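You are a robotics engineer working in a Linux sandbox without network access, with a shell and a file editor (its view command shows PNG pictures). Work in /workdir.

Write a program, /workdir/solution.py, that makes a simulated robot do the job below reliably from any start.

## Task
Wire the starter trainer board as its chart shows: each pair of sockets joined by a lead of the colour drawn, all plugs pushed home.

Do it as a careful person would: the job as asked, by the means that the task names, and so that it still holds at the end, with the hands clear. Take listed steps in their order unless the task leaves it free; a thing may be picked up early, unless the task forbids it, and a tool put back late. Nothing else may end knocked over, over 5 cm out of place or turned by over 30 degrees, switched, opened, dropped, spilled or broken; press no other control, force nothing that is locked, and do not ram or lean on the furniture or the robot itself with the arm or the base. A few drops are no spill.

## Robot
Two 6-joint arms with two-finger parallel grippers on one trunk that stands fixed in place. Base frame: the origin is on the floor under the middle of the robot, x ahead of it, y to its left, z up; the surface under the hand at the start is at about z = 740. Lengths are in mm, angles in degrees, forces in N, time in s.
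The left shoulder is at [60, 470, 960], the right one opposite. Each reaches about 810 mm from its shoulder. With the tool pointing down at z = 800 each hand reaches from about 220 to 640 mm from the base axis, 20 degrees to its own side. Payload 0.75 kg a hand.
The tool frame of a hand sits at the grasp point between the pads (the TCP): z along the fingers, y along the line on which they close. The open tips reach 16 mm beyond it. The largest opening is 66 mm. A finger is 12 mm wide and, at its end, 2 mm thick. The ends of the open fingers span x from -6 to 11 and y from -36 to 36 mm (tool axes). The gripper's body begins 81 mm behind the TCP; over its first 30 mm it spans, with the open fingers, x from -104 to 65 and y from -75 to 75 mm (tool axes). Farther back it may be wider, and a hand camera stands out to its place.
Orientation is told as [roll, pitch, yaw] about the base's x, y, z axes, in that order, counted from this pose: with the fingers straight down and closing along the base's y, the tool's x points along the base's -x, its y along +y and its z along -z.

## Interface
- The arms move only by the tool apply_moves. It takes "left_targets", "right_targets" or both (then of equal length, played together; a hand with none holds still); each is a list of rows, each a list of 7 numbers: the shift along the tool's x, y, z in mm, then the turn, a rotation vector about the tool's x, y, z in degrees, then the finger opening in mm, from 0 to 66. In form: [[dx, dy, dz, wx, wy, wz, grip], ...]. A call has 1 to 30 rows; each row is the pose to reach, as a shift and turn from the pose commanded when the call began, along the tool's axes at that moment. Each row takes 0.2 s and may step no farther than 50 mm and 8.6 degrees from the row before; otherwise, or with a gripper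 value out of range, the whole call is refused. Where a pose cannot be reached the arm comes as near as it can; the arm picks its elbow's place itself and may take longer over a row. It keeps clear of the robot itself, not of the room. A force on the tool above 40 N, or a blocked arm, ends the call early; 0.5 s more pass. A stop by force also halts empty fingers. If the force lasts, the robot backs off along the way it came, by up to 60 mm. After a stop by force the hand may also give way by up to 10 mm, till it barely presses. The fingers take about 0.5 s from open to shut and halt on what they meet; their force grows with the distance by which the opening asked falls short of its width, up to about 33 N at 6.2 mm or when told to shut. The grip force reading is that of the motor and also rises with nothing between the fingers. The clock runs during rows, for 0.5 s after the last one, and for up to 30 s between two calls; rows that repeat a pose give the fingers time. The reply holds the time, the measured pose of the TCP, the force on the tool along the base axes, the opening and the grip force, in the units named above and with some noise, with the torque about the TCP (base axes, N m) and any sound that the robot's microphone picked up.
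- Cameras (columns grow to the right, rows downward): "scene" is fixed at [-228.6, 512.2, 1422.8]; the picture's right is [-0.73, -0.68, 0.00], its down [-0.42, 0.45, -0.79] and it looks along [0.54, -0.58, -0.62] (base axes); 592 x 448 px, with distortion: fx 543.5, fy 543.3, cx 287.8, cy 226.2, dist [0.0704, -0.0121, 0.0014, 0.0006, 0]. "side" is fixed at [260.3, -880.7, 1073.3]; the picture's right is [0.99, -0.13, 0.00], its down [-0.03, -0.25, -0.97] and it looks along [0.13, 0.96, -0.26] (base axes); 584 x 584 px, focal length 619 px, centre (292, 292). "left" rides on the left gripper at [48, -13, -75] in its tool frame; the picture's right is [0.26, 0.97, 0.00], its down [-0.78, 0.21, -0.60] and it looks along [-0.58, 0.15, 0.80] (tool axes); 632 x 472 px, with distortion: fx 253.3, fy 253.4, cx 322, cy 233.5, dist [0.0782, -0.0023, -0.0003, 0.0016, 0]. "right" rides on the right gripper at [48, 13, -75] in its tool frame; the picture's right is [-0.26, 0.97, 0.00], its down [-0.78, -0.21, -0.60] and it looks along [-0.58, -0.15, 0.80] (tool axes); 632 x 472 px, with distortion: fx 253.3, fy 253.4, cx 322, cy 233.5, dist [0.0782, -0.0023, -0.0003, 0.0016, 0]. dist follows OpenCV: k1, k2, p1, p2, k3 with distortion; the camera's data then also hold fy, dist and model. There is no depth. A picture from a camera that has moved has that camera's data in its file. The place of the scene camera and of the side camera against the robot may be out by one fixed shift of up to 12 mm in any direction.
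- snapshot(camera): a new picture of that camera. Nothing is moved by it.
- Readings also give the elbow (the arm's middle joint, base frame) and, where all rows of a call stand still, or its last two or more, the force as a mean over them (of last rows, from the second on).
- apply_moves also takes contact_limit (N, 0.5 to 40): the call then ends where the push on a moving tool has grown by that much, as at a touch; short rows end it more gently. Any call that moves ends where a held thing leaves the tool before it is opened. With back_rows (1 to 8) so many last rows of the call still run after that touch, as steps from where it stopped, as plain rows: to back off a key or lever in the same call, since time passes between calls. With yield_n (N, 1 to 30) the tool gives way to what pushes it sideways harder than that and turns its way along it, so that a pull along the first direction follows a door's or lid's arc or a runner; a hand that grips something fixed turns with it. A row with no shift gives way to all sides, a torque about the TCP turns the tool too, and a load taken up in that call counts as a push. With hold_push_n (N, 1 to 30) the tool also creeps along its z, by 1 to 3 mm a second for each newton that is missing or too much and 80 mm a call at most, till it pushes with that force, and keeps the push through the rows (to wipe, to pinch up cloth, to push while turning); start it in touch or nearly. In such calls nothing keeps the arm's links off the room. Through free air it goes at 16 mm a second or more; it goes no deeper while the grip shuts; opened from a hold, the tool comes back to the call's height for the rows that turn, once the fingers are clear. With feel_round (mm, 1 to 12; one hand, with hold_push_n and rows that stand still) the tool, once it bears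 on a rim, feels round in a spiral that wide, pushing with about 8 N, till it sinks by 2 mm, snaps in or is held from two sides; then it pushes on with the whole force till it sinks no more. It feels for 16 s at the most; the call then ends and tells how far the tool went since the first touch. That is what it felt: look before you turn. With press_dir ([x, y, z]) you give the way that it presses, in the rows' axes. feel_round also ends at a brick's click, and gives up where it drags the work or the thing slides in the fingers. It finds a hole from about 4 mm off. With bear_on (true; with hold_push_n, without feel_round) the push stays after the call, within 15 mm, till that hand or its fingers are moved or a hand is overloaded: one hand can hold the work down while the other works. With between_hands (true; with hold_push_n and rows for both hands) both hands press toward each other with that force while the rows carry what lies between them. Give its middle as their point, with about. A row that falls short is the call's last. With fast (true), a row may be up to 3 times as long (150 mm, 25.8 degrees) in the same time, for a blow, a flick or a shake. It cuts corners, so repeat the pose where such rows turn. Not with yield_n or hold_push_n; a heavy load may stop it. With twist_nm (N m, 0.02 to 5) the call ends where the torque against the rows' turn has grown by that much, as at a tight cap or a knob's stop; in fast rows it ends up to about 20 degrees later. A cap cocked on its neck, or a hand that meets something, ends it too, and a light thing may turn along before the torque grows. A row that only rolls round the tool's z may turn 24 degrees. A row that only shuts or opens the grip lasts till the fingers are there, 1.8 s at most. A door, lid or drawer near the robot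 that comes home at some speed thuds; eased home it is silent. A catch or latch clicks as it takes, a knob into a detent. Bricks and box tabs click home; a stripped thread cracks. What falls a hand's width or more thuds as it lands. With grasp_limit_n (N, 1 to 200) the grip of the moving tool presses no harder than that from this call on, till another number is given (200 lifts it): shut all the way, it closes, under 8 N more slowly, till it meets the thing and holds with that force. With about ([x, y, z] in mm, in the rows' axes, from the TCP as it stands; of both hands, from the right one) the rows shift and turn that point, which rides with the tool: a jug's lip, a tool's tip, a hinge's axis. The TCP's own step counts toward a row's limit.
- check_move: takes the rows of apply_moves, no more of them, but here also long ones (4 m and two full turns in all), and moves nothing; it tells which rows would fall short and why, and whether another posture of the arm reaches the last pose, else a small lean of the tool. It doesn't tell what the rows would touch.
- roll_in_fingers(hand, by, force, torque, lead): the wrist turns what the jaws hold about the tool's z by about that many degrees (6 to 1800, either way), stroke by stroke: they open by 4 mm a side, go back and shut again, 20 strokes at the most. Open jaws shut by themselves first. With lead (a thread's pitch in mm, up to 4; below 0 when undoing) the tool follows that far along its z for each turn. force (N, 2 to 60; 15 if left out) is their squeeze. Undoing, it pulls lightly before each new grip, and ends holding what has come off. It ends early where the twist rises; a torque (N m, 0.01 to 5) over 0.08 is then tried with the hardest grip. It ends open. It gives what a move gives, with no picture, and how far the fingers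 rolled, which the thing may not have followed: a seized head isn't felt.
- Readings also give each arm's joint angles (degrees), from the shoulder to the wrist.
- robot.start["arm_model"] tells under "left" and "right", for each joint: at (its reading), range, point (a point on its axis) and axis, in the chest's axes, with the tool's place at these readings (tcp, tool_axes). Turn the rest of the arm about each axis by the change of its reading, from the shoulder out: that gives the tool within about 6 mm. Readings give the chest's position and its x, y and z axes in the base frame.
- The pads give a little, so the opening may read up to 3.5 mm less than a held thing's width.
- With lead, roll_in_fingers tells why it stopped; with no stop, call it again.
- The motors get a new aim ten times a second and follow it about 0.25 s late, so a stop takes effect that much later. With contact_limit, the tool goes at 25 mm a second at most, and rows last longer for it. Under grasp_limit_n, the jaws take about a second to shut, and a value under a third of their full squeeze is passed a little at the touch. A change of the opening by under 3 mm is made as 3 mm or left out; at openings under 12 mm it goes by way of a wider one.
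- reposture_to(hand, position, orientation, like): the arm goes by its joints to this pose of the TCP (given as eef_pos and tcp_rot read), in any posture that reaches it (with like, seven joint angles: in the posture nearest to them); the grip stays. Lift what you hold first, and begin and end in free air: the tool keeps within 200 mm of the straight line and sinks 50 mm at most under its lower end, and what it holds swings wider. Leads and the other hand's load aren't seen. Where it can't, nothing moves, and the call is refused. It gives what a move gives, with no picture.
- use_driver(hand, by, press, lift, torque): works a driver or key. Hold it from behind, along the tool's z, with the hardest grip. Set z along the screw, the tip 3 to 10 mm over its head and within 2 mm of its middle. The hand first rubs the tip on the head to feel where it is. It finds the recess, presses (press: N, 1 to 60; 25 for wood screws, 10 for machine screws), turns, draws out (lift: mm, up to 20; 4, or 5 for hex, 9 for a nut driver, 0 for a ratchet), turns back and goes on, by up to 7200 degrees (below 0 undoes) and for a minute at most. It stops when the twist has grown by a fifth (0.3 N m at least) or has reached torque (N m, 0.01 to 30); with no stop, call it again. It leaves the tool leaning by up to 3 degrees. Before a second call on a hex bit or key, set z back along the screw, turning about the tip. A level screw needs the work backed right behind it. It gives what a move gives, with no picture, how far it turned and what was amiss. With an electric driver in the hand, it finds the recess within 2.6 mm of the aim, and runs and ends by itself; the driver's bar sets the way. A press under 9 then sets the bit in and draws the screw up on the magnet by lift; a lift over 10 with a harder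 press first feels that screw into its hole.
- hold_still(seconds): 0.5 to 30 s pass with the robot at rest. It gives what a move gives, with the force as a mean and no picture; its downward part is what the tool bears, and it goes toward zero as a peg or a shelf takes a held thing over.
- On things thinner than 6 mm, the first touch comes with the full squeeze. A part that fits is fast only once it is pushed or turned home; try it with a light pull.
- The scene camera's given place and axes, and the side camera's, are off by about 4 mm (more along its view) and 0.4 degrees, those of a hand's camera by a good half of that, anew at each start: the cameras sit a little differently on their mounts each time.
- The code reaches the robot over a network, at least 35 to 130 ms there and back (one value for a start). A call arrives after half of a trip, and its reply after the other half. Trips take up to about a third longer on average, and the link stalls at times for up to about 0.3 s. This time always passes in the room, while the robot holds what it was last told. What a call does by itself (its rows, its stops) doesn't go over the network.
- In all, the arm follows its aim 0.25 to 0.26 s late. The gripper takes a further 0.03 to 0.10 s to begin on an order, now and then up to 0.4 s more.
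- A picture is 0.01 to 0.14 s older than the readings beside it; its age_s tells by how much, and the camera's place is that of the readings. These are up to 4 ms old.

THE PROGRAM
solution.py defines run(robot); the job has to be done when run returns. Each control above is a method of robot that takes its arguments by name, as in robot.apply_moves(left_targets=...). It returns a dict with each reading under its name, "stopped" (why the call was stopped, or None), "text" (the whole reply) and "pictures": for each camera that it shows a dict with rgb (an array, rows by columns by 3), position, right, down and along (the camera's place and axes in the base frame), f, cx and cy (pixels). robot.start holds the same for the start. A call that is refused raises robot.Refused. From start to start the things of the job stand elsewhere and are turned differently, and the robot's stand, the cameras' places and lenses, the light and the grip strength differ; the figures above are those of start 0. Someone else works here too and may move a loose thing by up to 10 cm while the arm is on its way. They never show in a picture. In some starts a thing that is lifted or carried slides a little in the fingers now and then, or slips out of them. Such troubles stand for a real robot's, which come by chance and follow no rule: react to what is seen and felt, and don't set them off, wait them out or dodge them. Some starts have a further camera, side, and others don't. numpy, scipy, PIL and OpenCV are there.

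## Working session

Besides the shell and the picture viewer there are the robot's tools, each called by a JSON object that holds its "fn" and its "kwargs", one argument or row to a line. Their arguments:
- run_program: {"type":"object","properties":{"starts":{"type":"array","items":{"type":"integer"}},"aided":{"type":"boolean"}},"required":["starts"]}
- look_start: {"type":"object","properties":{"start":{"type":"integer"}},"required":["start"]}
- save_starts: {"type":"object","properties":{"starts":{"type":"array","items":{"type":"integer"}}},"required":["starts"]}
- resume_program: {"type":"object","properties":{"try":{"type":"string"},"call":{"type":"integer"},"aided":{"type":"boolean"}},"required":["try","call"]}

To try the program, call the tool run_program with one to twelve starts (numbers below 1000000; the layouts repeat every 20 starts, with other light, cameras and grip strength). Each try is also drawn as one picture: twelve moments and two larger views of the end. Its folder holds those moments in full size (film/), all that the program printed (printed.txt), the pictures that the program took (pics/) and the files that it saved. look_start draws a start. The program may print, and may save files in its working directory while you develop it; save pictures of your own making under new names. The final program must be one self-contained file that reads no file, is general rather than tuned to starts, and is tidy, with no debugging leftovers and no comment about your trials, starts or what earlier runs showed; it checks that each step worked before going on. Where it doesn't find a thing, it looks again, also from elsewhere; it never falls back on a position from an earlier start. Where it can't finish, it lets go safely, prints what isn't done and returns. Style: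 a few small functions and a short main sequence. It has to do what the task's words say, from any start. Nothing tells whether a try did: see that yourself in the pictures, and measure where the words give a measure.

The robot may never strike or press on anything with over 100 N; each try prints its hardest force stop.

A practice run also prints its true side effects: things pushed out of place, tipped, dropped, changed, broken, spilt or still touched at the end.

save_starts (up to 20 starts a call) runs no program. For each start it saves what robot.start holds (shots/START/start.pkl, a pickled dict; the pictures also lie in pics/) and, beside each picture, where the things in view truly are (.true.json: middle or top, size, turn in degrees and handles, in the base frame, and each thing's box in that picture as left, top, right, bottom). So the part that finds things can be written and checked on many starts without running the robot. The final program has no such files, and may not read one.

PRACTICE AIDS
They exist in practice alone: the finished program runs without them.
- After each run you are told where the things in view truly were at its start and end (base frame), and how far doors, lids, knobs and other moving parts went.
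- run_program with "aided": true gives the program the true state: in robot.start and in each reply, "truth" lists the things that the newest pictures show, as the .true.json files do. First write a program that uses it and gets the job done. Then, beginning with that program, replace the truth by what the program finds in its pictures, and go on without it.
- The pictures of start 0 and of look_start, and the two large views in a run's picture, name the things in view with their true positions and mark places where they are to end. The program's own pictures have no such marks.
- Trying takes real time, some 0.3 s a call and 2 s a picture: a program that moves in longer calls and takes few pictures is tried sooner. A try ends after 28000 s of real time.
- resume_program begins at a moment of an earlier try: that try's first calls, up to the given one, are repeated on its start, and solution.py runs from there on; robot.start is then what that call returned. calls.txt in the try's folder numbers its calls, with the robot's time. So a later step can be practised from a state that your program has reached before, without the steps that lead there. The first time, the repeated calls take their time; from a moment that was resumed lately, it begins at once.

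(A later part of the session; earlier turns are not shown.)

```bash
cd /workdir; ls; wc -l src/*.py; cat src/a_geom.py src/b_arm.py
```

```text
__pycache__
build.sh
cal_t.py
lib.py
mock.py
mont.py
old
pics
pushes.sh
rack_t.py
replay.py
rod.py
runs
shots
show.py
solution.py
src
start0
t_fit.py
v
  129 src/a_geom.py
  180 src/b_arm.py
  169 src/c_vision.py
   76 src/d_job.py
   51 src/dev.py
  159 src/e_steps.py
   14 src/x1.py
   49 src/x2.py
   65 src/x3.py
  892 total
"""Wires the starter trainer board as its chart shows. Lengths are in mm, angles in degrees."""
import copy
from dataclasses import dataclass, replace

import cv2
import numpy as np
from scipy import ndimage
from scipy.optimize import least_squares
from scipy.spatial.transform import Rotation

UP = np.array([0., 0., 1.])

# The kit: the sockets about the board's middle, heights, and a plug's sizes from its top.
NAMES = '+A +B 0A 0B 97 98 95 96 A1 A2 X2 X1 2 1 3 4'.split()
LAYOUT = np.array([[52., y, 0] for y in (148, 120, 92, 64, 18, -10, -38, -66, -116, -144)]
                  + [[-52., y, 0] for y in (125, 95, 15, -15, -95, -125)])
TABLE_Z, SOCKET_Z, RACKED_TOP_Z = 740., 778., 792.
RADIUS, HOLE, BOOT_AT, BODY, PIN = 6., 2.2, 21., 30., 16.
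COLOURS = {'red': (160, 39, 34), 'yellow': (185, 152, 22), 'green': (42, 92, 54), 'blue': (50, 76, 145)}
HUE_CARE = {'red': 1.5, 'yellow': 2, 'green': .8, 'blue': .8}    # red and yellow are near to wood


class Trouble(Exception):
    """A step did not work."""


# ---------------------------------------------------------------- geometry

def turn(degrees):
    return cv2.Rodrigues(np.radians(np.asarray(degrees, float)))[0]


def turn_of(R):
    return Rotation.from_matrix(R).as_rotvec(degrees=True)


def length(v):
    return np.linalg.norm(v, axis=-1)


def unit(v):
    return v / np.maximum(length(v), 1e-9)[..., None]


def heading(azimuth):
    a = np.radians(azimuth)
    return np.stack([np.cos(a), np.sin(a), 0 * a], -1)


def azimuth_of(v):
    return np.degrees(np.arctan2(v[1], v[0]))


def angle_between(a, b):
    return np.degrees(np.arccos(np.clip(np.sum(unit(a) * unit(b), -1), -1, 1)))


def swing(a, b):
    """The least rotation that takes direction a to direction b."""
    return turn(unit(np.cross(a, b)) * angle_between(a, b))


def nearest_rotation(columns):
    U, _, V = np.linalg.svd(np.array(columns, float).T)
    return U @ V


def between(start, end, most_shift, most_turn):
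    """Poses in even steps after start, up to end."""
    (p0, R0), (p1, R1) = start, end
    w = turn_of(R1 @ R0.T)
    n = int(max(length(p1 - p0) / most_shift, length(w) / most_turn)) + 1
    return [(p0 + (p1 - p0) * k / n, turn(w * k / n) @ R0) for k in range(1, n + 1)]


def hand_axes(azimuth, lean):
    """Tool axes with the camera toward the azimuth and the hand leaning over to that side."""
    return turn([0, 0, azimuth - 180]) @ turn([0, 180 - lean, 0])


class View:
    """A picture with its camera."""

    def __init__(self, picture):
        self.rgb, self.maps, self.white = picture['rgb'], {}, np.ones(3)
        self.pos = np.array(picture['position'], float)
        self.R = nearest_rotation([picture['right'], picture['down'], picture['along']])
        f = picture['f']
        self.K = np.array([[f, 0, picture['cx']], [0, picture.get('fy', f), picture['cy']], [0, 0, 1.]])
        self.dist = np.array(picture.get('dist', np.zeros(5)), float)

    def placed(self, pos, R):
        view = copy.copy(self)
        view.pos, view.R = pos, R
        return view

    def pixels(self, points):
        q = (np.asarray(points, float) - self.pos) @ self.R
        depth = np.maximum(q[..., 2], 1.)
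        x, y = np.clip(q[..., 0] / depth, -3, 3), np.clip(q[..., 1] / depth, -3, 3)
        r = x * x + y * y
        k1, k2, p1, p2, k3 = self.dist
        gain = 1 + r * (k1 + r * (k2 + r * k3))
        x, y = x * gain + 2 * p1 * x * y + p2 * (r + 2 * x * x), y * gain + p1 * (r + 2 * y * y) + 2 * p2 * x * y
        return np.stack([self.K[0, 0] * x + self.K[0, 2], self.K[1, 1] * y + self.K[1, 2]], -1)

    def rays(self, pixels):
        flat = cv2.undistortPoints(np.array(pixels, float).reshape(-1, 1, 2), self.K, self.dist).reshape(-1, 2)
        return unit(np.c_[flat, np.ones(len(flat))] @ self.R.T)

    def on_level(self, pixels, z):
        rays = self.rays(pixels)
        return self.pos + rays * ((z - self.pos[2]) / rays[:, 2])[:, None]

    def sees(self, points, margin=8):
        uv, size = self.pixels(points), np.array(self.rgb.shape[1::-1])
        return np.all((uv > margin) & (uv < size - margin), -1) & ((points - self.pos) @ self.R[:, 2] > 20)

    def sample(self, image, points):
        uv = self.pixels(points)
        return ndimage.map_coordinates(image, [uv[..., 1], uv[..., 0]], order=1)

    def plan(self, centre, half, scale):
        """The picture laid out on the level square about centre, with scale pixels to the mm."""
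        steps = np.arange(-round(half * scale), round(half * scale) + 1) / scale
        X, Y = np.meshgrid(steps, steps, indexing='ij')
        uv = self.pixels(centre + np.stack([X, Y, 0 * X], -1)).astype(np.float32)
        return cv2.remap(self.rgb, uv[..., 0], uv[..., 1], cv2.INTER_LINEAR)


# ---------------------------------------------------------------- the arms

class Arm:
    """One arm, driven in true coordinates: it allows for its joints' offsets, sag and friction."""

    JOINTS = [0, 1, 3, 4, 5, 6]
    STIFFNESS = np.array([1.2, 4, 4, 1, 1.5, 1])    # N m a degree
    DROOP = np.array([0, -.22, .12, 0, -.1, 0])    # degrees for each 100 mm of reach
    NUDGED = np.array([.5, 0, 0, 1, 1, 0])
    ERROR_SPREAD = np.r_[1, 1, 1, 3, 3, 4, 2, 2, 2, .25, .25, .25, 6, 6, 4]

    def __init__(self, robot, side):
        self.robot, self.side = robot, side
        self.sign = s = 1 if side == 'left' else -1
        model, chest = robot.start['arm_model'][side], np.array(robot.start['chest position'])
        self.q0 = np.array(model['at'])[self.JOINTS]
        self.points = np.array(model['point'])[self.JOINTS] + chest
        self.axes = unit(np.array(model['axis'])[self.JOINTS])
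        self.tcp0, self.R0 = np.array(model['tcp']) + chest, nearest_rotation(model['tool_axes'])
        self.mount_p = np.array([47.7, -12.63 * s, -74.75])
        self.mount_R = nearest_rotation([[.256 * s, .9667, 0], [-.776, .2055 * s, -.5963], [-.5765, .1527 * s, .8027]])
        self.errors = np.zeros(15)    # joint offsets, shift and turn of the camera's mount, shift of the shoulder
        self.lag = np.array([[-.16, -1.4, -.35, -.35, -.45, -.3], [.16, .65, .5, .35, .35, .3]])
        self.grip, self.white, self.snapped = 66., None, False
        self.bias = self.tool_under(View(robot.start['pictures'][side]))[0] - robot.start[side + '_eef_pos']
        self.aim = self.read_pose(robot.start)
        self.note(robot.start)

    def chain(self, q):
        """Place, axes and Jacobian of the tool at these joint angles."""
        R, t, axes, points = np.eye(3), np.zeros(3), [], []
        for axis, point, angle in zip(self.axes, self.points, q - self.q0):
            axes.append(R @ axis)
            points.append(R @ point + t)
            R = R @ turn(axis * angle)
            t = points[-1] - R @ point
        p, axes = R @ self.tcp0 + t, np.array(axes)
        return p, R @ self.R0, np.vstack([np.radians(np.cross(axes, p - np.array(points))).T, axes.T])

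    def true_chain(self, q):
        p, R, J = self.chain(q + self.errors[:6])
        return p + self.errors[12:], R, J

    @staticmethod
    def joints_for(pose, q, chain):
        for _ in range(30):
            p, R, J = chain(q)
            miss = np.r_[pose[0] - p, turn_of(pose[1] @ R.T)]
            if np.abs(miss).max() < .003:
                break
            step = np.linalg.solve(J.T @ J + .002 * np.eye(6), J.T @ miss)
            q = q + step * min(1, 15 / np.abs(step).max())
        return q

    @property
    def pose(self):
        return self.true_chain(self.q)[:2]

    def read_pose(self, reply):
        R = Rotation.from_euler('xyz', reply[self.side + '_tcp_rot'], degrees=True).as_matrix()
        return reply[self.side + '_eef_pos'] + self.bias, R @ hand_axes(180, 0)

    def note(self, reply):
        self.reply, self.width = reply, reply[self.side + '_width']
        self.snapped = self.snapped or 'snap' in reply['text']
        rough = np.array(reply[self.side + '_joint angles'])[self.JOINTS]
        self.q = self.joints_for(self.read_pose(reply), rough, self.chain)

    def tool_under(self, view):
        R = view.R @ self.mount_R.T
        return view.pos - R @ self.mount_p, R

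    def camera(self, view):
        """The view with its camera where it truly was."""
        p, R, _ = self.true_chain(view.q)
        return view.placed(p + R @ (self.mount_p + self.errors[6:9]), R @ turn(self.errors[9:12]) @ self.mount_R)

    def look(self):
        view = View(self.robot.snapshot(camera=self.side)['pictures'][self.side])
        self.white = view.white = white_of(view) if self.white is None else self.white
        view.q = self.q = self.joints_for(self.tool_under(view), self.q, self.chain)
        return self.camera(view)

    def rows(self, poses, grip):
        p0, R0 = self.aim
        rows = [[*(R0.T @ (p - p0)), *turn_of(R0.T @ R), grip] for p, R in poses]
        return {self.side + '_targets': np.array(rows, float).tolist()}

    def play(self, aims, **options):
        """Sends aims for the joints to the motors."""
        poses = [self.aim]
        for q in aims:
            poses += between(poses[-1], self.chain(q)[:2], 48, 8.4)
        for k in range(1, len(poses), 30):
            self.note(self.robot.apply_moves(**self.rows(poses[k:k + 30], self.grip), **options))
            self.aim, self.q_aim = poses[k:k + 30][-1], aims[-1]
            if self.reply['stopped'] or 'out of reach' in self.reply['text']:
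                reason = self.reply['stopped'] or 'a pose is out of reach'
                self.resync()
                raise Trouble(reason)

    def path(self, poses, speed):
        here, path = self.pose, [self.q]
        for pose in poses:
            for step in between(here, pose, speed, 6.5):
                path.append(self.joints_for(step, path[-1], self.true_chain))
                if length(self.true_chain(path[-1])[0] - step[0]) > 1:
                    raise Trouble('a pose is out of reach')
            here = pose
        return path[1:]

    def reaches(self, *poses):
        try:
            path = self.path(poses, 60)
        except Trouble:
            return False
        rows = [self.chain(q)[:2] for q in path[::-1][::len(path) // 20 + 1][::-1]]
        return min(q[2] for q in path) > 35 and 'fall short' not in self.robot.check_move(**self.rows(rows, self.grip))['text']

    def give(self, q, push=0):
        """How far the joints give under the arm's weight and a push downward."""
        levers = -np.degrees(self.true_chain(q)[2][2])
        return self.DROOP * (levers[1] - 450) / 100 + levers / 1000 * push / self.STIFFNESS

    def move(self, *poses, grip=None, speed=22, push=0):
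        """Goes through the poses, speed mm a row, each joint led by its friction; push is a force downward."""
        self.grip = self.grip if grip is None else grip
        start, here, way, aims = self.q, self.q, np.zeros(6), []
        for q in self.path(poses, speed):
            moves = np.abs(q - here) > .04
            way, here = np.where(moves, np.sign(q - here), way), np.where(moves, q, here)
            aims.append(q + self.give(q, push) + self.lag.mean(0) + way * (self.lag[1] - self.lag[0]) / 2)
        self.play(aims + aims[-1:])
        self.way = way * (way * (self.q - start) > .25)

    def learn_friction(self):
        lag = self.q_aim - self.q - self.give(self.q)
        for j in np.nonzero(self.way)[0]:
            k = int(self.way[j] > 0)
            self.lag[k, j] += .3 * np.clip(lag[j] - self.lag[k, j], -.5, .5)

    def fly(self, *poses, **options):
        """A move that ends in free air."""
        self.move(*poses, **options)
        self.learn_friction()

    def settle(self, pose, within, point=np.zeros(3)):
        """Comes to the pose, then nudges the lighter joints until that point of the tool is over its place."""
        self.fly(pose, speed=8)
        goal, aim, way = pose[0] + pose[1] @ point, self.q_aim, np.zeros(6)
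        for k in range(8):
            p, R, J = self.true_chain(self.q)
            miss = goal - p - R @ point
            if length(miss[:2]) < within:
                break
            levers = (J[:3] + np.radians(np.cross(J[3:].T, R @ point)).T)[:2] * self.NUDGED
            step = self.NUDGED * (np.linalg.pinv(levers) @ miss[:2])
            edge = self.q + self.give(self.q) + np.where(step > 0, self.lag[1], self.lag[0]) * .8
            ahead = np.where(step > 0, np.maximum(aim, edge), np.minimum(aim, edge))
            aim = np.where(np.abs(step) > .03, ahead + .8 * step, aim)
            self.play([aim] * 2)
        return k, -miss

    def resync(self):
        """After a stop the commanded pose is not known well; this sets it anew."""
        side, self.aim, self.q_aim = self.side, self.read_pose(self.reply), self.q
        try:
            self.note(self.robot.reposture_to(hand=side, position=self.reply[side + '_eef_pos'], orientation=self.reply[side + '_tcp_rot']))
        except self.robot.Refused as refusal:
            trace('resync refused', refusal)

    def set_grip(self, grip):
        self.grip = grip
        self.play([self.q_aim] * 2)

    def rise(self, z, speed=10):
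        p, R = self.pose
        self.move((np.r_[p[:2], max(z, p[2])], R), speed=speed)
```

```bash
cd /workdir; cat src/c_vision.py src/d_job.py
```

```text
# ---------------------------------------------------------------- seeing

def find_rings(view, centre, reach, scale=3, outer=7, size=9, least=.75, shines=(-1,)):
    """Middles of bright rings with a dark hole on the level of centre, the best first."""
    steps = np.arange(-round(size * scale), round(size * scale) + 1) / scale
    r = np.hypot(*np.meshgrid(steps, steps))
    disc, hole = (cv2.GaussianBlur(np.clip((edge - r) * scale + .5, 0, 1).astype(np.float32), (0, 0), .5 * scale) for edge in (outer, HOLE))
    plan = view.plan(centre, reach + size, scale).max(2).astype(np.float32)
    m = np.max([cv2.matchTemplate(plan, disc + shine * hole, cv2.TM_CCOEFF_NORMED) for shine in shines], 0)
    peaks = (m == ndimage.maximum_filter(m, 4 * scale + 1)) & (m > least)
    i, j = np.nonzero(peaks[1:-1, 1:-1]) + np.ones((2, 1), int)
    fine = [(a - b) / np.minimum(2 * (a - 2 * m[i, j] + b), -1e-6)
            for a, b in ((m[i - 1, j], m[i + 1, j]), (m[i, j - 1], m[i, j + 1]))]
    found = np.c_[i + fine[0] - len(m) // 2, j + fine[1] - len(m) // 2, 0 * i] / scale + centre
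    return found[np.argsort(-m[i, j])]


def find_tops(view, centre, reach):
    return find_rings(view, centre, reach, scale=4, outer=99, size=4, least=.8)


def find_socket(view, socket):
    """Where the socket is seen, whether its hole is dark or glares."""
    return find_rings(view, socket, 4, least=.6, shines=(-1, .3, 2))[:1]


def match_layout(rings):
    """Which of the rings are which sockets."""
    found, model = rings[:, :2] @ [1, 1j], LAYOUT[:, :2] @ [1, 1j]
    a, b = np.triu_indices(len(found), 1)
    c, d = np.nonzero(np.abs(model[:, None] - model) > 90)
    gain = (found[a] - found[b])[:, None] / (model[c] - model[d])
    i, j = np.nonzero(np.abs(np.abs(gain) - 1) < .15)
    if not len(i):
        return [], []
    placed = found[a[i], None] + gain[i, j, None] * (model - model[c[j], None])
    gaps = np.abs(placed[:, :, None] - found)
    best = gaps[np.clip(1 - gaps.min(2) / 10, 0, 1).sum(1).argmax()]
    sockets = np.nonzero(best.min(1) < 8)[0]
    return sockets, best.argmin(1)[sockets]


def likeness(view, colour):
    """How far each pixel shows this colour of lead, from 0 to 1, in light or shade."""
    if colour not in view.maps:
        rgb = cv2.GaussianBlur(view.rgb.astype(np.float32), (0, 0), .8) / view.white
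        tint = np.array(COLOURS[colour], float)
        hue, window = unit(tint - tint.mean()), np.ones((5, 5))
        strength = np.maximum(rgb @ hue - HUE_CARE[colour] * np.abs(rgb @ np.cross(hue, unit(np.ones(3)))), 0)
        least = 7 + .75 * length(tint - tint.mean()) / tint.mean() * cv2.erode(rgb.mean(2), window)
        full = cv2.GaussianBlur(np.maximum(cv2.dilate(strength, window), least), (0, 0), 1)
        view.maps[colour] = np.minimum(strength / full, 1)
    return view.maps[colour]


def tint_about(view, top):
    ring = top + heading(np.arange(0, 360, 20)) * 3.8
    return np.array([np.median(view.sample(view.rgb[..., k].astype(float), ring)) for k in range(3)])


def colour_name(tint):
    misses = {name: angle_between(tint, np.array(rgb)) for name, rgb in COLOURS.items()}
    name = min(misses, key=misses.get)
    return name if misses[name] < 13 else None


@dataclass(eq=False)
class Plug:
    colour: str
    top: np.ndarray
    axis: np.ndarray    # from the pin to the top
    boot: np.ndarray    # the way the cord leaves

    @property
    def tip(self):
        return self.top - self.axis * (BODY + PIN)

    def moved(self, p, R):
        return replace(self, top=p + R @ self.top, axis=R @ self.axis, boot=R @ self.boot)

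    def relative(self, p, R):
        return self.moved(-R.T @ p, R.T)


def find_boot(views, plug):
    """The way in which the cord leaves the plug, and how well it is seen."""
    ways = heading(np.arange(0., 360, 3)) @ swing(UP, plug.axis).T
    sideways = np.cross(plug.axis, ways)
    along = plug.top - plug.axis * BOOT_AT + ways[:, None] * np.linspace(8, 26, 10)[:, None]
    score = 0
    for view in views:
        alike = likeness(view, plug.colour)
        flanks = sum(view.sample(alike, along + sideways[:, None] * d) for d in (-5, 5))
        score = score + (view.sample(alike, along) - .3 * flanks).mean(1) / len(views)
    score = ndimage.gaussian_filter1d(score, 2, mode='wrap')
    return ways[score.argmax()], score.max()


def outline(tops, axes, eye):
    """Points round the bodies and top holes of plugs as seen from the eye, their outward ways and weights."""
    tops, axes = tops[:, None], axes[:, None]
    sight = unit(tops - axes * BODY / 2 - eye)
    side = unit(np.cross(axes, sight))
    across, upward = np.cross(side, axes), np.cross(sight, side)
    facing = -np.sum(axes * sight, -1, keepdims=True)
    across = across * np.sign(facing)
    arc, circle = heading(np.linspace(15, 165, 9))[..., None], heading(np.arange(0, 360, 45))[..., None]
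    rim = (RADIUS - .3) * (arc[:, 0] * side + arc[:, 1] * across)
    out = unit(arc[:, 0] * side * np.abs(facing) + arc[:, 1] * upward)
    flank = tops - axes * np.linspace(2, BODY - 2, 8)[:, None]
    hole = circle[:, 0] * side + circle[:, 1] * across
    inward = -unit(circle[:, 0] * side * np.abs(facing) + circle[:, 1] * upward)
    points = [tops - axes * .3 + rim, tops - axes * (BODY - .3) - rim, flank + (RADIUS - .4) * side, flank - (RADIUS - .4) * side, tops + HOLE * hole]
    ways = [out, -out, side + 0 * flank, -side + 0 * flank, inward]
    weights = np.ones((len(tops), 42))
    weights[:, 34:] = np.clip(3 * facing[:, 0] - .5, 0, 1)
    return np.concatenate(points, 1), np.concatenate(ways, 1), weights / 42


def fitness(views, colour, tops, axes, width):
    """How well the outlines of plugs lie on the edges of that colour, up to 1."""
    score = 0
    for view in views:
        points, ways, weights = outline(tops, axes, view.pos)
        step = ways * (width * length(points - view.pos) / view.K[0, 0])[..., None]
        alike = likeness(view, colour)
        edge = view.sample(alike, points - step) - view.sample(alike, points + step)
        score = score + (edge * weights).sum(1) / len(views)
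    return score


def fit_plug(views, plug, shift, tilt, cost=lambda tops, axes: 0, rounds=14):
    """The pose near that of the plug which fits the views best, and its fitness; cost weighs against unlikely poses."""
    random = np.random.default_rng(0)
    mean = np.r_[plug.top - plug.axis * BODY / 2, plug.axis * BODY / 2]
    spread = np.diag([shift] * 3 + [np.radians(tilt) * BODY / 2] * 3)
    for width in np.geomspace(3, 1.3, rounds):
        tries = mean + random.standard_normal((400, 6)) @ spread
        tries[0] = mean
        axes = unit(tries[:, 3:])
        tries[:, 3:] = axes * BODY / 2
        tops = tries[:, :3] + tries[:, 3:]
        best = tries[np.argsort(cost(tops, axes) - fitness(views, plug.colour, tops, axes, width))[:30]]
        spread = np.linalg.cholesky((best - mean).T @ (best - mean) / 30 + .2 * spread.T @ spread * .5 + 1e-4 * np.eye(6)).T
        mean = best[:15].mean(0)
    axis = unit(mean[3:])
    top = mean[:3] + axis * BODY / 2
    fitted = replace(plug, top=top, axis=axis, boot=swing(plug.axis, axis) @ plug.boot)
    return fitted, fitness(views, plug.colour, top[None], axis[None], 2)[0]


def white_of(view):
    rgb = view.rgb.reshape(-1, 3).astype(float)
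    pale = rgb[(rgb.min(1) > .7 * rgb.max(1)) & (rgb.max(1) > 70) & (rgb.max(1) < 250)]
    return pale.mean(0) / pale.mean()


def refit_held(arm, view, held):
    """The held plug's pose in the tool's frame. One picture tells little of its distance, so that is kept."""
    p, R = arm.pose
    plug = held.moved(p, R)
    distance = length(plug.top - view.pos)

    def cost(tops, axes):
        return (((tops - p) @ R[:, 1]) ** 2 + (axes @ R[:, 1] / .03) ** 2 + ((length(tops - view.pos) - distance) / .3) ** 2) / 120
    plug, score = fit_plug([view], plug, 2, 7, cost)
    return plug.relative(p, R), score


# ---------------------------------------------------------------- the bench

PLAN = [(-1, 0, 0, '1', -120, '96', -135), (-1, 1, 0, '4', -105, 'A1', -160), (-1, 3, 1, '0B', -25, 'A2', -20), (-1, 2, 1, '2', -60, '3', -60),
        (1, 0, 0, '97', 185, '+A', 130), (1, 1, 0, '95', 200, '+B', 225), (1, 2, 0, 'X2', 70, '0A', 120), (1, 3, 0, 'X1', 30, '98', 60)]
CARRY_Z = 885


class Bench:
    def __init__(self, robot):
        self.arms = [Arm(robot, 'left'), Arm(robot, 'right')]
        self.board = None    # x, y and turn
        self.sights = []

    @property
    def sockets(self):
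        return LAYOUT @ turn(UP * self.board[2]).T + [*self.board[:2], SOCKET_Z]

    def calibrate(self):
        def misses(x):
            self.board, self.arms[0].errors, self.arms[1].errors = x[:3], x[3:18], x[18:]
            sockets = self.sockets
            seen = [(arm.camera(view).pixels(sockets[i]) - uv).ravel() for arm, view, i, uv in self.sights]
            return np.concatenate(seen + [arm.errors / arm.ERROR_SPREAD / 4 for arm in self.arms])
        start = np.concatenate([self.board] + [arm.errors for arm in self.arms])
        fit = least_squares(misses, start, loss='soft_l1', f_scale=.5, max_nfev=12)
        misses(fit.x)
        trace('cal', self.board, self.arms[0].errors, self.arms[1].errors, np.percentile(np.abs(fit.fun), [50, 90]))

    def find_board(self, arm, view):
        rings = find_rings(view, np.array([330, 0, SOCKET_Z]), 230, 2)
        i, j = match_layout(rings)
        trace('match', len(rings), len(i))
        if len(i) >= 9:
            if self.board is None:
                gain, middle = np.polyfit(LAYOUT[i, :2] @ [1, 1j], rings[j, :2] @ [1, 1j], 1)
                self.board = np.array([middle.real, middle.imag, np.angle(gain, deg=True)])
            self.sights.append((arm, view, i, view.pixels(rings[j])))
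            self.calibrate()
        return len(i) >= 9

    def sight(self, arm, view):
        seen = {}
        for i, socket in enumerate(self.sockets):
            if view.sees(socket) and length(socket - view.pos) < 330:
                for ring in find_rings(view, socket, 6)[:1]:
                    seen[i] = view.pixels(ring)
        trace('sight', list(seen))
        if len(seen) >= 3:
            self.sights.append((arm, view, list(seen), np.array(list(seen.values()))))
            self.calibrate()

    def survey(self, arm):
        views = []
        for p, azimuth, lean in [([330, 40, 990], 180, -15), ([300, 60, 920], 180, 15), ([340, 90, 910], 235, 0),
                                 ([300, 100, 930], 135, -5), ([290, 170, 900], 100, 15), ([380, 20, 880], 120, 15),
                                 ([350, 210, 900], 60, 15), ([420, 220, 960], 100, -15), ([300, 220, 960], 100, -15)]:
            arm.fly((np.array(p) * [1, arm.sign, 1], hand_axes(azimuth * arm.sign, lean)))
            views.append(arm.look())
            if len(views) > 2 or not self.find_board(arm, views[-1]):
                self.sight(arm, views[-1])
        return views

    def find_racked(self, arm, views):
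        """The leads in the rack on the arm's side, as pairs of plugs from near to far."""
        X, Y = np.meshgrid(np.arange(180., 520, 2), np.arange(190., 260, 2) * arm.sign)
        tops = np.c_[X.ravel(), Y.ravel(), np.full(X.size, RACKED_TOP_Z)]
        views, plugs = [arm.camera(view) for view in views], []
        for colour in COLOURS:
            scores = [fitness([view], colour, tops, UP + 0 * tops, 2.5) * view.sees(tops) for view in views]
            score = np.sort(scores, 0)[-3:].mean(0).reshape(X.shape)
            peaks = (score == ndimage.maximum_filter(score, 15)) & (score > .2)
            trace(colour, tops[peaks.ravel()][:, :2].tolist(), score[peaks])
            plugs += [Plug(colour, top, UP, heading(90 * arm.sign)) for top in tops[(peaks & (score > .3)).ravel()]]
        plugs.sort(key=lambda plug: plug.top[0])
        return [plugs[k:k + 2] for k in range(0, len(plugs), 2)]
```

```bash
cd /workdir; cat src/e_steps.py src/dev.py src/x3.py; cat show.py; cat build.sh
```

```text
# ---------------------------------------------------------------- the steps

def park(arm):
    arm.rise(CARRY_Z, 22)
    arm.fly((np.array([300, 330 * arm.sign, 1000.]), hand_axes(150 * arm.sign, 0)))


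def overhead(p):
    return np.r_[p[:2], CARRY_Z]


def unwound(azimuth, arm):
    """The azimuth counted on from the arm's own side, as its wrist has to go."""
    return (azimuth - 120 * arm.sign + 180) % 360 - 180 + 120 * arm.sign


def route(start, end):
    """Poses over the bench between two (place, azimuth, lean), with the wrist going the way that it can."""
    steps = np.linspace(0, 1, int(abs(end[1] - start[1]) / 60) + 2)[1:]
    return [(start[0] + (end[0] - start[0]) * t, hand_axes(start[1] + (end[1] - start[1]) * t, start[2] + (end[2] - start[2]) * t)) for t in steps]


def stance(arm):
    p, R = arm.pose
    return p, unwound(azimuth_of(np.cross(UP, R[:, 1])), arm), np.degrees(np.arcsin(R[2, 0])) * -1


def go(arm, p, azimuth, lean, *then, **options):
    arm.fly(*route(stance(arm), (p, azimuth, lean)), *then, **options)


def locate(views, plug, foot):
    """The pose of a plug that stands in a hole with its foot there."""
    def cost(tops, axes):
        miss = tops - axes * BODY - foot
        return ((length(miss[:, :2]) / 2) ** 2 + (miss[:, 2] / .7) ** 2 + (length(axes[:, :2]) / .15) ** 2) / 120
    plug, score = fit_plug(views, plug, 3, 9, cost)
    plug.boot, seen = find_boot(views, plug)
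    trace('locate', plug.top, plug.axis, 'foot', plug.top - plug.axis * BODY - foot, 'boot %.0f score %.2f seen %.2f' % (azimuth_of(plug.boot), score, seen))
    return plug, score


def take(arm, plug, socket, boot_to):
    s, foot = arm.sign, plug.top - UP * BODY
    go(arm, overhead(plug.top) - heading(110 * s) * 25, 110 * s, -10, grip=24)
    views = [arm.look()]
    plug, score = locate(views, plug, foot)
    if score < .2:
        raise Trouble('no plug')
    boot = unwound(azimuth_of(plug.boot), arm)
    for offset in sorted((-120, -90, -60, -45, 45, 60, 90, 120), key=lambda o: max(abs(a + o * s - 110 * s) for a in (boot, boot_to)) + abs(abs(o) - 75) / 2):
        here, there = (overhead(plug.top), boot + offset * s, 15), (overhead(socket), boot_to + offset * s, 15)
        R = swing(UP, plug.axis) @ hand_axes(*here[1:])
        if arm.reaches(*route(stance(arm), here), (plug.top, R), *route(here, here), *route(here, there), (socket + UP * 28, hand_axes(*there[1:]))):
            break
    else:
        raise Trouble('no grasp')
    go(arm, *here, (plug.top + plug.axis * 30, R))
    views.append(arm.look())
    plug, score = locate(views[1:], plug, foot)
    R = swing(UP, plug.axis) @ hand_axes(*here[1:])
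    trace('settled', offset, arm.settle((plug.top, R), 1))
    arm.set_grip(0)
    trace('closed', arm.width, arm.pose[0] - plug.top)
    if arm.width < 8:
        raise Trouble('missed')
    held = plug.relative(*arm.pose)
    held = replace(held, top=held.top * [1, 0, 1], axis=unit(held.axis * [1, 0, 1]))
    arm.move((arm.pose[0] + plug.axis * 24, arm.pose[1]), (overhead(plug.top), R), speed=10)
    return held, there


def check_held(arm, held):
    view = arm.look()
    fitted, score = refit_held(arm, view, held)
    trace('held', arm.width, fitted.top, 'tip', fitted.tip, fitted.tip - held.tip, 'score %.2f' % score)
    if arm.width < 8:
        raise Trouble('the plug slipped out')
    return fitted, view


def enter(arm, held, R, socket):
    """Sets the pin into the mouth of the socket."""
    for attempt in range(8):
        held, view = check_held(arm, held)
        rings = find_socket(view, socket)
        hole = rings[0] if len(rings) else socket
        R = swing(R @ held.axis, UP) @ R
        at = hole - R @ held.tip + heading(137 * attempt) * (1.5 if attempt > 1 else 0)
        k = arm.settle((at + UP * 4, R), .6, held.tip)
        p, R_now = arm.pose
        arm.move((np.r_[p[:2], at[2] - 2], R_now), speed=4)
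        t1 = held.moved(*arm.pose).tip - hole
        arm.move((np.r_[p[:2], at[2] - 3], R_now), push=8)
        tip = held.moved(*arm.pose).tip - hole
        trace('hop', attempt, 'ring', rings[:1] - socket, k, 'touch', t1, 'pushed', tip)
        if tip[2] < -3.5:
            return at, R
        arm.fly((at + UP * 12, R), speed=6)
    raise Trouble('the pin does not go in')


def push_home(arm, at, R, socket):
    """Pushes ever harder till the plug snaps in, then once more. Twisting keeps the pin from binding."""
    for push, twist in ((12, 0), (16, 12), (18, 12), (20, 12), (23, 12), (26, 12)):
        was_in = arm.snapped
        p = at + UP * (arm.pose[0][2] - at[2] - 1.5)
        turns = [turn(UP * twist * k) for k in (0, 1, -1, 0)]
        arm.move(*[(socket + W @ (p - socket), W @ R) for W in turns], push=push)
        trace('push', 't%d' % push, arm.pose[0] - at, arm.reply[arm.side + '_force'], arm.reply[arm.side + '_gripper_force'], arm.snapped)
        if was_in:
            break
    return arm.snapped


def plug_in(arm, held, there, socket):
    R = hand_axes(*there[1:])
    R = swing(R @ held.axis, UP) @ R
    go(arm, *there, (socket + UP * 15 - R @ held.tip, R))
    arm.snapped = False
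    snap = push_home(arm, *enter(arm, held, R, socket), socket)
    trace('SNAP' if snap else 'NO SNAP')
    arm.move(arm.pose)
    arm.set_grip(20)
    arm.rise(socket[2] + 65)
    arm.look()
    arm.rise(CARRY_Z, 22)


def run(robot):
    bench = Bench(robot)
    left, right = bench.arms
    views = {}
    park(left)
    for arm in (right, left):
        views[arm] = bench.survey(arm)
        if arm is right:
            park(arm)
    leads = {arm.sign: bench.find_racked(arm, views[arm]) for arm in views}
    last = left
    for sign, lane, first, *ends in PLAN:
        arm = left if sign > 0 else right
        if last is not arm:
            park(last)
        last = arm
        for plug, name, boot in zip(leads[sign][lane][::1 - 2 * first], ends[::2], ends[1::2]):
            trace('====', name, arm.side, plug.colour)
            socket = bench.sockets[NAMES.index(name)]
            try:
                plug_in(arm, *take(arm, plug, socket, boot), socket)
            except Trouble as trouble:
                trace('TROUBLE', trouble)
                arm.look()
                arm.move(arm.pose, grip=24)
                arm.rise(CARRY_Z)
        go(arm, np.array([330, 40 * sign, 1000.]), 180 * sign, -15)
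        arm.look()
    park(last)

# ======== development only
import pickle, sys, time
np.set_printoptions(precision=2, suppress=True, linewidth=250)
LOG = []
class Spy:
    def __init__(self, robot):
        self.__dict__.update(robot=robot, n=0, t=0., start=robot.start, Refused=robot.Refused)
    def __getattr__(self, name):
        f = getattr(self.robot, name)
        def call(**k):
            r = f(**k)
            self.n += 1
            if r.get('truth') and name == 'snapshot':
                LOG.append(dict(kind='truth', n=self.n, things=r['truth']))
            self.t = r.get('time_s', self.t)
            extra = [l for l in r['text'].split('\n') if not l.startswith(('left_', 'right_', 'chest', 'time')) and "joints allow" not in l and "stops so far" not in l and not l.startswith('truth')]
            if name not in ('snapshot', 'check_move') and extra and extra != ['heard: snap'] and name != 'reposture_to':
                trace('!!', name, str(extra)[:300])
            if name == 'check_move' and 'fall short' in r['text']:
                trace('check', r['text'][:160])
            return r
        return call
SPY, TRACE = None, open('trace.txt', 'w')
def trace(*a):
    print(f'[{SPY.n} {SPY.t:.0f}s]', *a, file=TRACE, flush=True)
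    if a[0] in ('TROUBLE', 'NO SNAP'):
        print(SPY.n, str(a)[:60])
    LOG.append(dict(kind='trace', n=SPY.n, args=[x for x in a if isinstance(x, (str, float, int, np.ndarray))]))
_look, _play, _run = Arm.look, Arm.play, run
def look(self):
    v = _look(self)
    LOG.append(dict(kind='view', n=SPY.n, t=SPY.t, tag=sys._getframe(1).f_code.co_name, side=self.side, pose=self.pose, width=self.width,
                    view={k: getattr(v, k) for k in ('pos', 'R', 'K', 'dist', 'q')}, errors=self.errors.copy()))
    return v
def play(self, aims, **k):
    q0 = self.q
    try:
        _play(self, aims, **k)
    finally:
        LOG.append(dict(kind='move', n=SPY.n, side=self.side, aims=np.array(aims), q0=q0, q=self.q, pose=self.pose, force=self.reply[self.side + '_force'], width=self.width, tag=sys._getframe(2).f_code.co_name))
Arm.look, Arm.play = look, play
def run(robot):
    global SPY
    SPY = Spy(robot)
    t0 = time.time()
    try:
        _run(SPY)
    finally:
        trace('real time', time.time() - t0)
        pickle.dump(LOG, open('log.pkl', 'wb'))

COUNT = [0]
def wobble(arm, at, R, socket, push, tilt, twist):
    p = at + UP * (arm.pose[0][2] - at[2] - 1.5)
    turns = [turn(heading(a) * tilt + UP * twist * np.sin(np.radians(a))) for a in range(0, 360, 45)] + [np.eye(3)]
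    arm.move(*[(socket + W @ (p - socket), W @ R) for W in turns], push=push)

def snapped(arm, at, what, push):
    trace('push', what + str(push), arm.pose[0] - at, arm.reply[arm.side + '_force'])
    return 'snap' in arm.reply['text']

def plain(arm, at, R, pushes, what='p'):
    for push in pushes:
        arm.move((at + UP * (arm.pose[0][2] - at[2] - 1.5), R), speed=5, push=push)
        if snapped(arm, at, what, push):
            return True

def push_home(arm, at, R, socket):
    if plain(arm, at, R, (12, 17)):
        return True
    COUNT[0] += 1
    variant = (COUNT[0] + int(arm.robot.start['left_eef_pos'][0] * 10)) % 4
    if variant < 2:
        for push in (18, 20, 23, 26):
            wobble(arm, at, R, socket, push, *[(1.5, 0), (0, 12)][variant])
            if snapped(arm, at, 'wt'[variant], push):
                return True
    if variant == 2:
        arm.move(arm.pose)
        arm.set_grip(16)
        arm.set_grip(0)
        return plain(arm, arm.pose[0] * [1, 1, 0] + at * UP, arm.pose[1], (16, 20, 24, 28), 'r')

def press_top(arm, plug, azimuth):
    nib = UP * 16
    for lean in (0, 5, 10, 15):
        R = hand_axes(azimuth, lean)
        at = plug.top - R @ nib
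        if arm.reaches((at + UP * 20, R), (at - UP * 5, R)):
            break
    arm.fly((at + UP * 22, R), grip=0)
    trace('nib', lean, arm.settle((at + UP * 9, R), .8, nib))
    arm.look()
    arm.move((at + UP * 2, R), speed=4)
    snap = plain(arm, at, R, (6, 6, 12, 16, 20, 24, 28, 32), 'n')
    arm.look()
    arm.move((at + UP * 30, R), speed=8, grip=0)
    arm.set_grip(20)
    return snap

def plug_in(arm, held, there, socket):
    R = hand_axes(*there[1:])
    R = swing(R @ held.axis, UP) @ R
    go(arm, *there, (socket + UP * 15 - R @ held.tip, R))
    at, R = enter(arm, held, R, socket)
    snap = push_home(arm, at, R, socket)
    trace('SNAP' if snap else 'NO SNAP')
    arm.move(arm.pose)
    arm.set_grip(20)
    arm.rise(socket[2] + 65)
    arm.look()
    if not snap:
        trace('SNAP' if press_top(arm, Plug(held.colour, socket + UP * BODY, UP, UP), there[1]) else 'NO SNAP')
        arm.look()
    arm.rise(CARRY_Z, 22)
import pickle,sys,glob,json,numpy as np,cv2
from mont import mont
import lib
from lib import *
np.set_printoptions(precision=2, suppress=True, linewidth=200)
def folder(r): return sorted(glob.glob(f'/workdir/runs/{r:03d}_*' if isinstance(r,int) else f'/workdir/runs/{r.split("_")[0].zfill(3)}_start{r.split("_")[1]}'))[0]
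def load(r):
    d=folder(r); L=pickle.load(open(d+'/log.pkl','rb'))
    F=sorted((f for f in glob.glob(d+'/pics/*.png') if f.endswith(('left.png','right.png')) and int(f.split('/')[-1].split('_')[0])>0),key=lambda f:int(f.split('/')[-1].split('_')[0]))
    V=[e for e in L if e['kind']=='view']
    if len(F)!=len(V): print('pictures',len(F),'views',len(V))
    for e,f in zip(V[::-1],F[::-1]): e['file']=f
    return L
def view_of(e):
    v=View.__new__(View); v.__dict__.update(e['view']); v.maps={}; v.white=np.ones(3)
    v.rgb=cv2.imread(e['file'])[:,:,::-1].copy(); return v
def views(L,tags=None): return [e for e in L if e['kind']=='view' and (tags is None or e['tag'] in tags)]
def sheet(V,path='v/a.png',cols=3,crop=None,k=1):
    ims=[]
    for e in V:
        i=view_of(e).rgb[:,:,::-1]
        if crop: i=i[crop[1]:crop[3],crop[0]:crop[2]]
        i=cv2.resize(i,None,fx=k,fy=k,interpolation=cv2.INTER_CUBIC if k>1 else cv2.INTER_AREA); cv2.putText(i,f"{e['n']} {e['tag']}",(5,15),0,.5,(0,255,255),1); ims.append(i)
    mont(ims,cols,path)
def pics(r,ns,path='v/a.png',cols=3,size=(632,472)):
    ims=[]
    for n in ns:
        for f in (sorted(glob.glob(f"{folder(r)}/pics/{n:03d}_*.png")) if isinstance(n,int) else sorted(glob.glob(f"{folder(r)}/pics/*_{n}.png"))):
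            i=cv2.resize(cv2.imread(f),size,interpolation=cv2.INTER_AREA); cv2.putText(i,f.split('/')[-1][:-4],(5,15),0,.5,(0,255,255),1); ims.append(i)
    mont(ims,cols,path)

def at(L,ns): return [e for n in ns for e in L if e['kind']=='view' and e['n']==n]
def hand_crops(W,path='v/a.png',cols=8,k=2.3):
    ims=[]
    for e in W:
        v=view_of(e); i=v.rgb[:,:,::-1]; x,y=v.pixels(e['pose'][0]).astype(int)
        i=cv2.resize(i[y-100:y+40,x-50:x+50],None,fx=k,fy=k,interpolation=cv2.INTER_CUBIC); cv2.putText(i,str(e['n']),(5,15),0,.5,(0,255,255),1); ims.append(i)
    mont(ims,cols,path)
def whites(L):
    return {s: white_of(view_of(next(e for e in L if e['kind']=='view' and e['side']==s))) for s in {e['side'] for e in L if e['kind']=='view'}}
def draw(v,plugs,centre,half=(50,70),k=3,colour=None,text=''):
    x,y=v.pixels(centre).astype(int); x0,y0=x-half[0],y-half[1]
    src=v.rgb[:,:,::-1] if colour is None else cv2.cvtColor((likeness(v,colour)*255).astype(np.uint8),cv2.COLOR_GRAY2BGR)
    im=cv2.warpAffine(np.ascontiguousarray(src),np.array([[k,0,-k*x0],[0,k,-k*y0]],float),(int(2*half[0]*k),int(2*half[1]*k)),flags=cv2.INTER_CUBIC)
    if colour is None: im=np.clip(im*1.4,0,255).astype(np.uint8)
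    for p,c in zip(plugs,[(255,0,255),(0,255,0),(255,255,0)]*9):
        pts=outline(p.top[None],p.axis[None],v.pos)[0][0]
        side=unit(np.cross(p.axis,p.top-v.pos))
        pts=np.vstack([pts,p.tip]+[p.tip+p.axis*h+side*d for h in (3,7,11) for d in (-2,2)]+[p.top-p.axis*BOOT_AT+p.boot*r for r in (10,14,18)])
        for u in (v.pixels(pts)-[x0,y0])*k: cv2.circle(im,tuple(int(a) for a in u),1,c,-1)
    cv2.putText(im,text,(3,13),0,.45,(0,255,255),1)
    return im
#!/bin/sh
cd /workdir; cat src/[a-z]_*.py src/dev.py "$@" > solution.py; cat src/[a-z]_*.py > lib.py; printf 'VERBOSE=[]\ndef trace(*a):\n    if VERBOSE: print(*a)\n' >> lib.py; python -m py_compile solution.py
```

```bash
cd /workdir; for s in 10 14 17; do echo "== $s"; grep -n -A14 "==== 3 " runs/015_start$s/trace.txt | cut -c1-260; done; echo; grep -B12 -A3 "TROUBLE" runs/015_start18/trace.txt | cut -c1-260
```

```text
== 10
132:[236 363s] ==== 3 right yellow
133-[238 366s] locate [ 370.18 -213.38  792.05] [ 0.01 -0.03  1.  ] foot [ 1.81 -0.47  0.07] boot 27 score 0.60 seen 0.53
134-[241 370s] locate [ 369.68 -209.92  792.21] [0.   0.03 1.  ] foot [1.56 1.04 0.23] boot 30 score 0.55 seen 0.56
135-[242 371s] settled 90 (0, array([ 0.76, -0.51, -1.8 ]))
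136-[243 372s] closed 10.5 [ 0.89 -0.17 -2.07]
137-[246 380s] held 10.5 [-1.52 -0.44 -2.32] tip [ 7.51 -0.82 42.79] [-3.21 -0.82  0.19] score 0.53
138-[248 383s] !! apply_moves ['stopped in row 2 (right hand): the force on the tool passed its limit at 40 N (the readings are from after the stop); the commanded pose is now the measured one']
139-[249 384s] TROUBLE stopped in row 2 (right hand): the force on the tool passed its limit at 40 N (the readings are from after the stop); the commanded pose is now the measured one
140-[256 393s] ==== 97 left red
141-[258 396s] locate [218.88 225.73 792.06] [-0.02  0.01  1.  ] foot [ 1.63 -0.43  0.07] boot 93 score 0.68 seen 0.61
142-[261 400s] locate [219.17 225.83 792.04] [ 0.   -0.02  1.  ] foot [1.05 0.28 0.05] boot 90 score 0.59 seen 0.64
143-[262 402s] settled -45 (0, array([-0.21, -0.25,  0.37]))
144-[263 403s] closed 10.5 [ 0.74 -1.32  0.37]
145-[266 411s] held 10.5 [0.39 0.08 0.15] tip [12.56 -0.15 44.51] [ 0.14 -0.15 -0.18] score 0.48
146-[272 417s] hop 0 ring [[ 0.2  -0.06  0.  ]] (3, array([ 0.13, -0.55, -1.89])) touch [-0.31  0.22 -2.88] pushed [-0.76  0.46 -7.77]
== 14
123:[244 343s] ==== 3 right yellow
124-[246 346s] locate [ 361.78 -222.36  792.05] [ 0.   -0.03  1.  ] foot [-0.24 -1.53  0.06] boot 30 score 0.61 seen 0.54
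125-[249 350s] locate [ 361.18 -222.55  791.96] [ 0.   -0.05  1.  ] foot [-0.9  -1.01 -0.  ] boot 30 score 0.53 seen 0.58
126-[250 352s] settled 90 (0, array([-0.31,  0.11, -2.56]))
127-[251 353s] closed 10.7 [ 0.23  0.22 -3.07]
128-[254 360s] held 10.4 [ 0.32  0.41 -2.09] tip [ 0.71  0.02 43.9 ] [-10.47   0.02   2.46] score 0.45
129-[255 363s] !! apply_moves ['stopped in row 7 (right hand): the held thing left the tool; the commanded pose is now the measured one']
130-[256 364s] TROUBLE stopped in row 7 (right hand): the held thing left the tool; the commanded pose is now the measured one
131-[263 374s] ==== 97 left red
132-[265 376s] locate [215.33 218.29 792.14] [-0.02 -0.    1.  ] foot [1.83 0.35 0.14] boot 93 score 0.71 seen 0.61
133-[268 380s] locate [214.98 218.31 792.04] [ 0.   -0.01  1.  ] foot [0.92 0.61 0.04] boot 90 score 0.58 seen 0.62
134-[271 384s] settled -45 (2, array([-0.09,  0.87, -1.15]))
135-[272 385s] closed 10.4 [ 0.72  0.08 -1.18]
136-[275 393s] held 10.4 [-0.77 -0.2  -0.93] tip [11.68 -0.65 43.35] [ 0.65 -0.65 -0.09] score 0.44
137-[281 400s] hop 0 ring [[-0.42 -0.01  0.  ]] (3, array([ 0.37, -0.4 , -3.5 ])) touch [ 0.16  0.19 -2.4 ] pushed [-1.18  0.71 -6.17]
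== 17
133:[260 387s] ==== 3 right yellow
134-[262 390s] locate [ 365.15 -225.53  792.02] [ 0.   -0.05  1.  ] foot [ 1.01 -0.06  0.06] boot 30 score 0.63 seen 0.55
135-[265 394s] locate [ 365.49 -224.75  792.03] [ 0.01 -0.05  1.  ] foot [1.29 0.8  0.07] boot 30 score 0.57 seen 0.57
136-[268 398s] settled 90 (2, array([-0.76,  0.05, -2.5 ]))
137-[269 399s] closed 10.4 [-0.47 -0.45 -2.6 ]
138-[272 406s] held 10.6 [-0.09  0.3  -1.76] tip [-0.1  -0.23 44.24] [-11.28  -0.23   2.28] score 0.47
139-[273 409s] !! apply_moves ['stopped in row 7 (right hand): the held thing left the tool; the commanded pose is now the measured one']
140-[274 410s] TROUBLE stopped in row 7 (right hand): the held thing left the tool; the commanded pose is now the measured one
141-[281 420s] ==== 97 left red
142-[283 423s] locate [223.28 216.95 792.09] [-0.04 -0.01  1.  ] foot [ 2.38 -0.61  0.11] boot 93 score 0.66 seen 0.62
143-[286 427s] locate [223.21 217.2  791.99] [ 0.01 -0.02  1.  ] foot [ 0.98 -0.08 -0.  ] boot 90 score 0.61 seen 0.62
144-[288 430s] settled -45 (1, array([ 0.61,  0.25, -0.03]))
145-[289 431s] closed 10.6 [ 0.82  0.16 -0.02]
146-[292 439s] held 10.4 [-0.73  0.25  0.09] tip [10.95  0.3  44.58] [-0.04  0.3  -0.07] score 0.52
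147-[298 445s] hop 0 ring [[-0.26  0.05  0.  ]] (3, array([-0.1 ,  0.21, -3.12])) touch [-0.07  1.16 -2.71] pushed [-1.24  2.07 -8.13]

[40 64s] red [] []
[40 64s] yellow [[220.0, -222.0], [256.0, -224.0], [292.0, -224.0], [328.0, -224.0], [364.0, -224.0], [400.0, -224.0]] [0.46 0.54 0.62 0.58 0.65 0.53]
[40 64s] green [] []
[40 64s] blue [[436.0, -226.0], [472.0, -226.0]] [0.63 0.56]
[40 64s] red [[260.0, 216.0], [296.0, 216.0], [332.0, 216.0], [224.0, 218.0]] [0.67 0.69 0.72 0.62]
[40 64s] yellow [] []
[40 64s] green [[442.0, 216.0], [478.0, 216.0]] [0.59 0.54]
[40 64s] blue [[368.0, 216.0], [404.0, 216.0]] [0.66 0.67]
[42 73s] ==== 1 right yellow
[44 76s] locate [ 220.2  -222.58  792.06] [-0.02  0.02  1.  ] foot [ 0.89 -1.07  0.07] boot -93 score 0.59 seen 0.58
[47 78s] locate [ 220.3  -222.45  791.96] [ 0.01 -0.    1.  ] foot [-0.01 -0.33 -0.04] boot -90 score 0.47 seen 0.57
[48 80s] !! apply_moves ["right hand out of reach, approached as far as the arm can: row 3 (row 3: the arm would meet the robot's body; short by 6.0 mm and 0.0 degrees)"]
[49 80s] TROUBLE a pose is out of reach
[52 84s] ==== 96 right yellow
[54 86s] locate [ 256.41 -222.98  792.06] [-0.02  0.01  1.  ] foot [1.04 0.82 0.07] boot -93 score 0.60 seen 0.59
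[57 90s] locate [ 256.09 -223.34  792.1 ] [0. 0. 1.] foot [0.04 0.6  0.1 ] boot -90 score 0.53 seen 0.55
```

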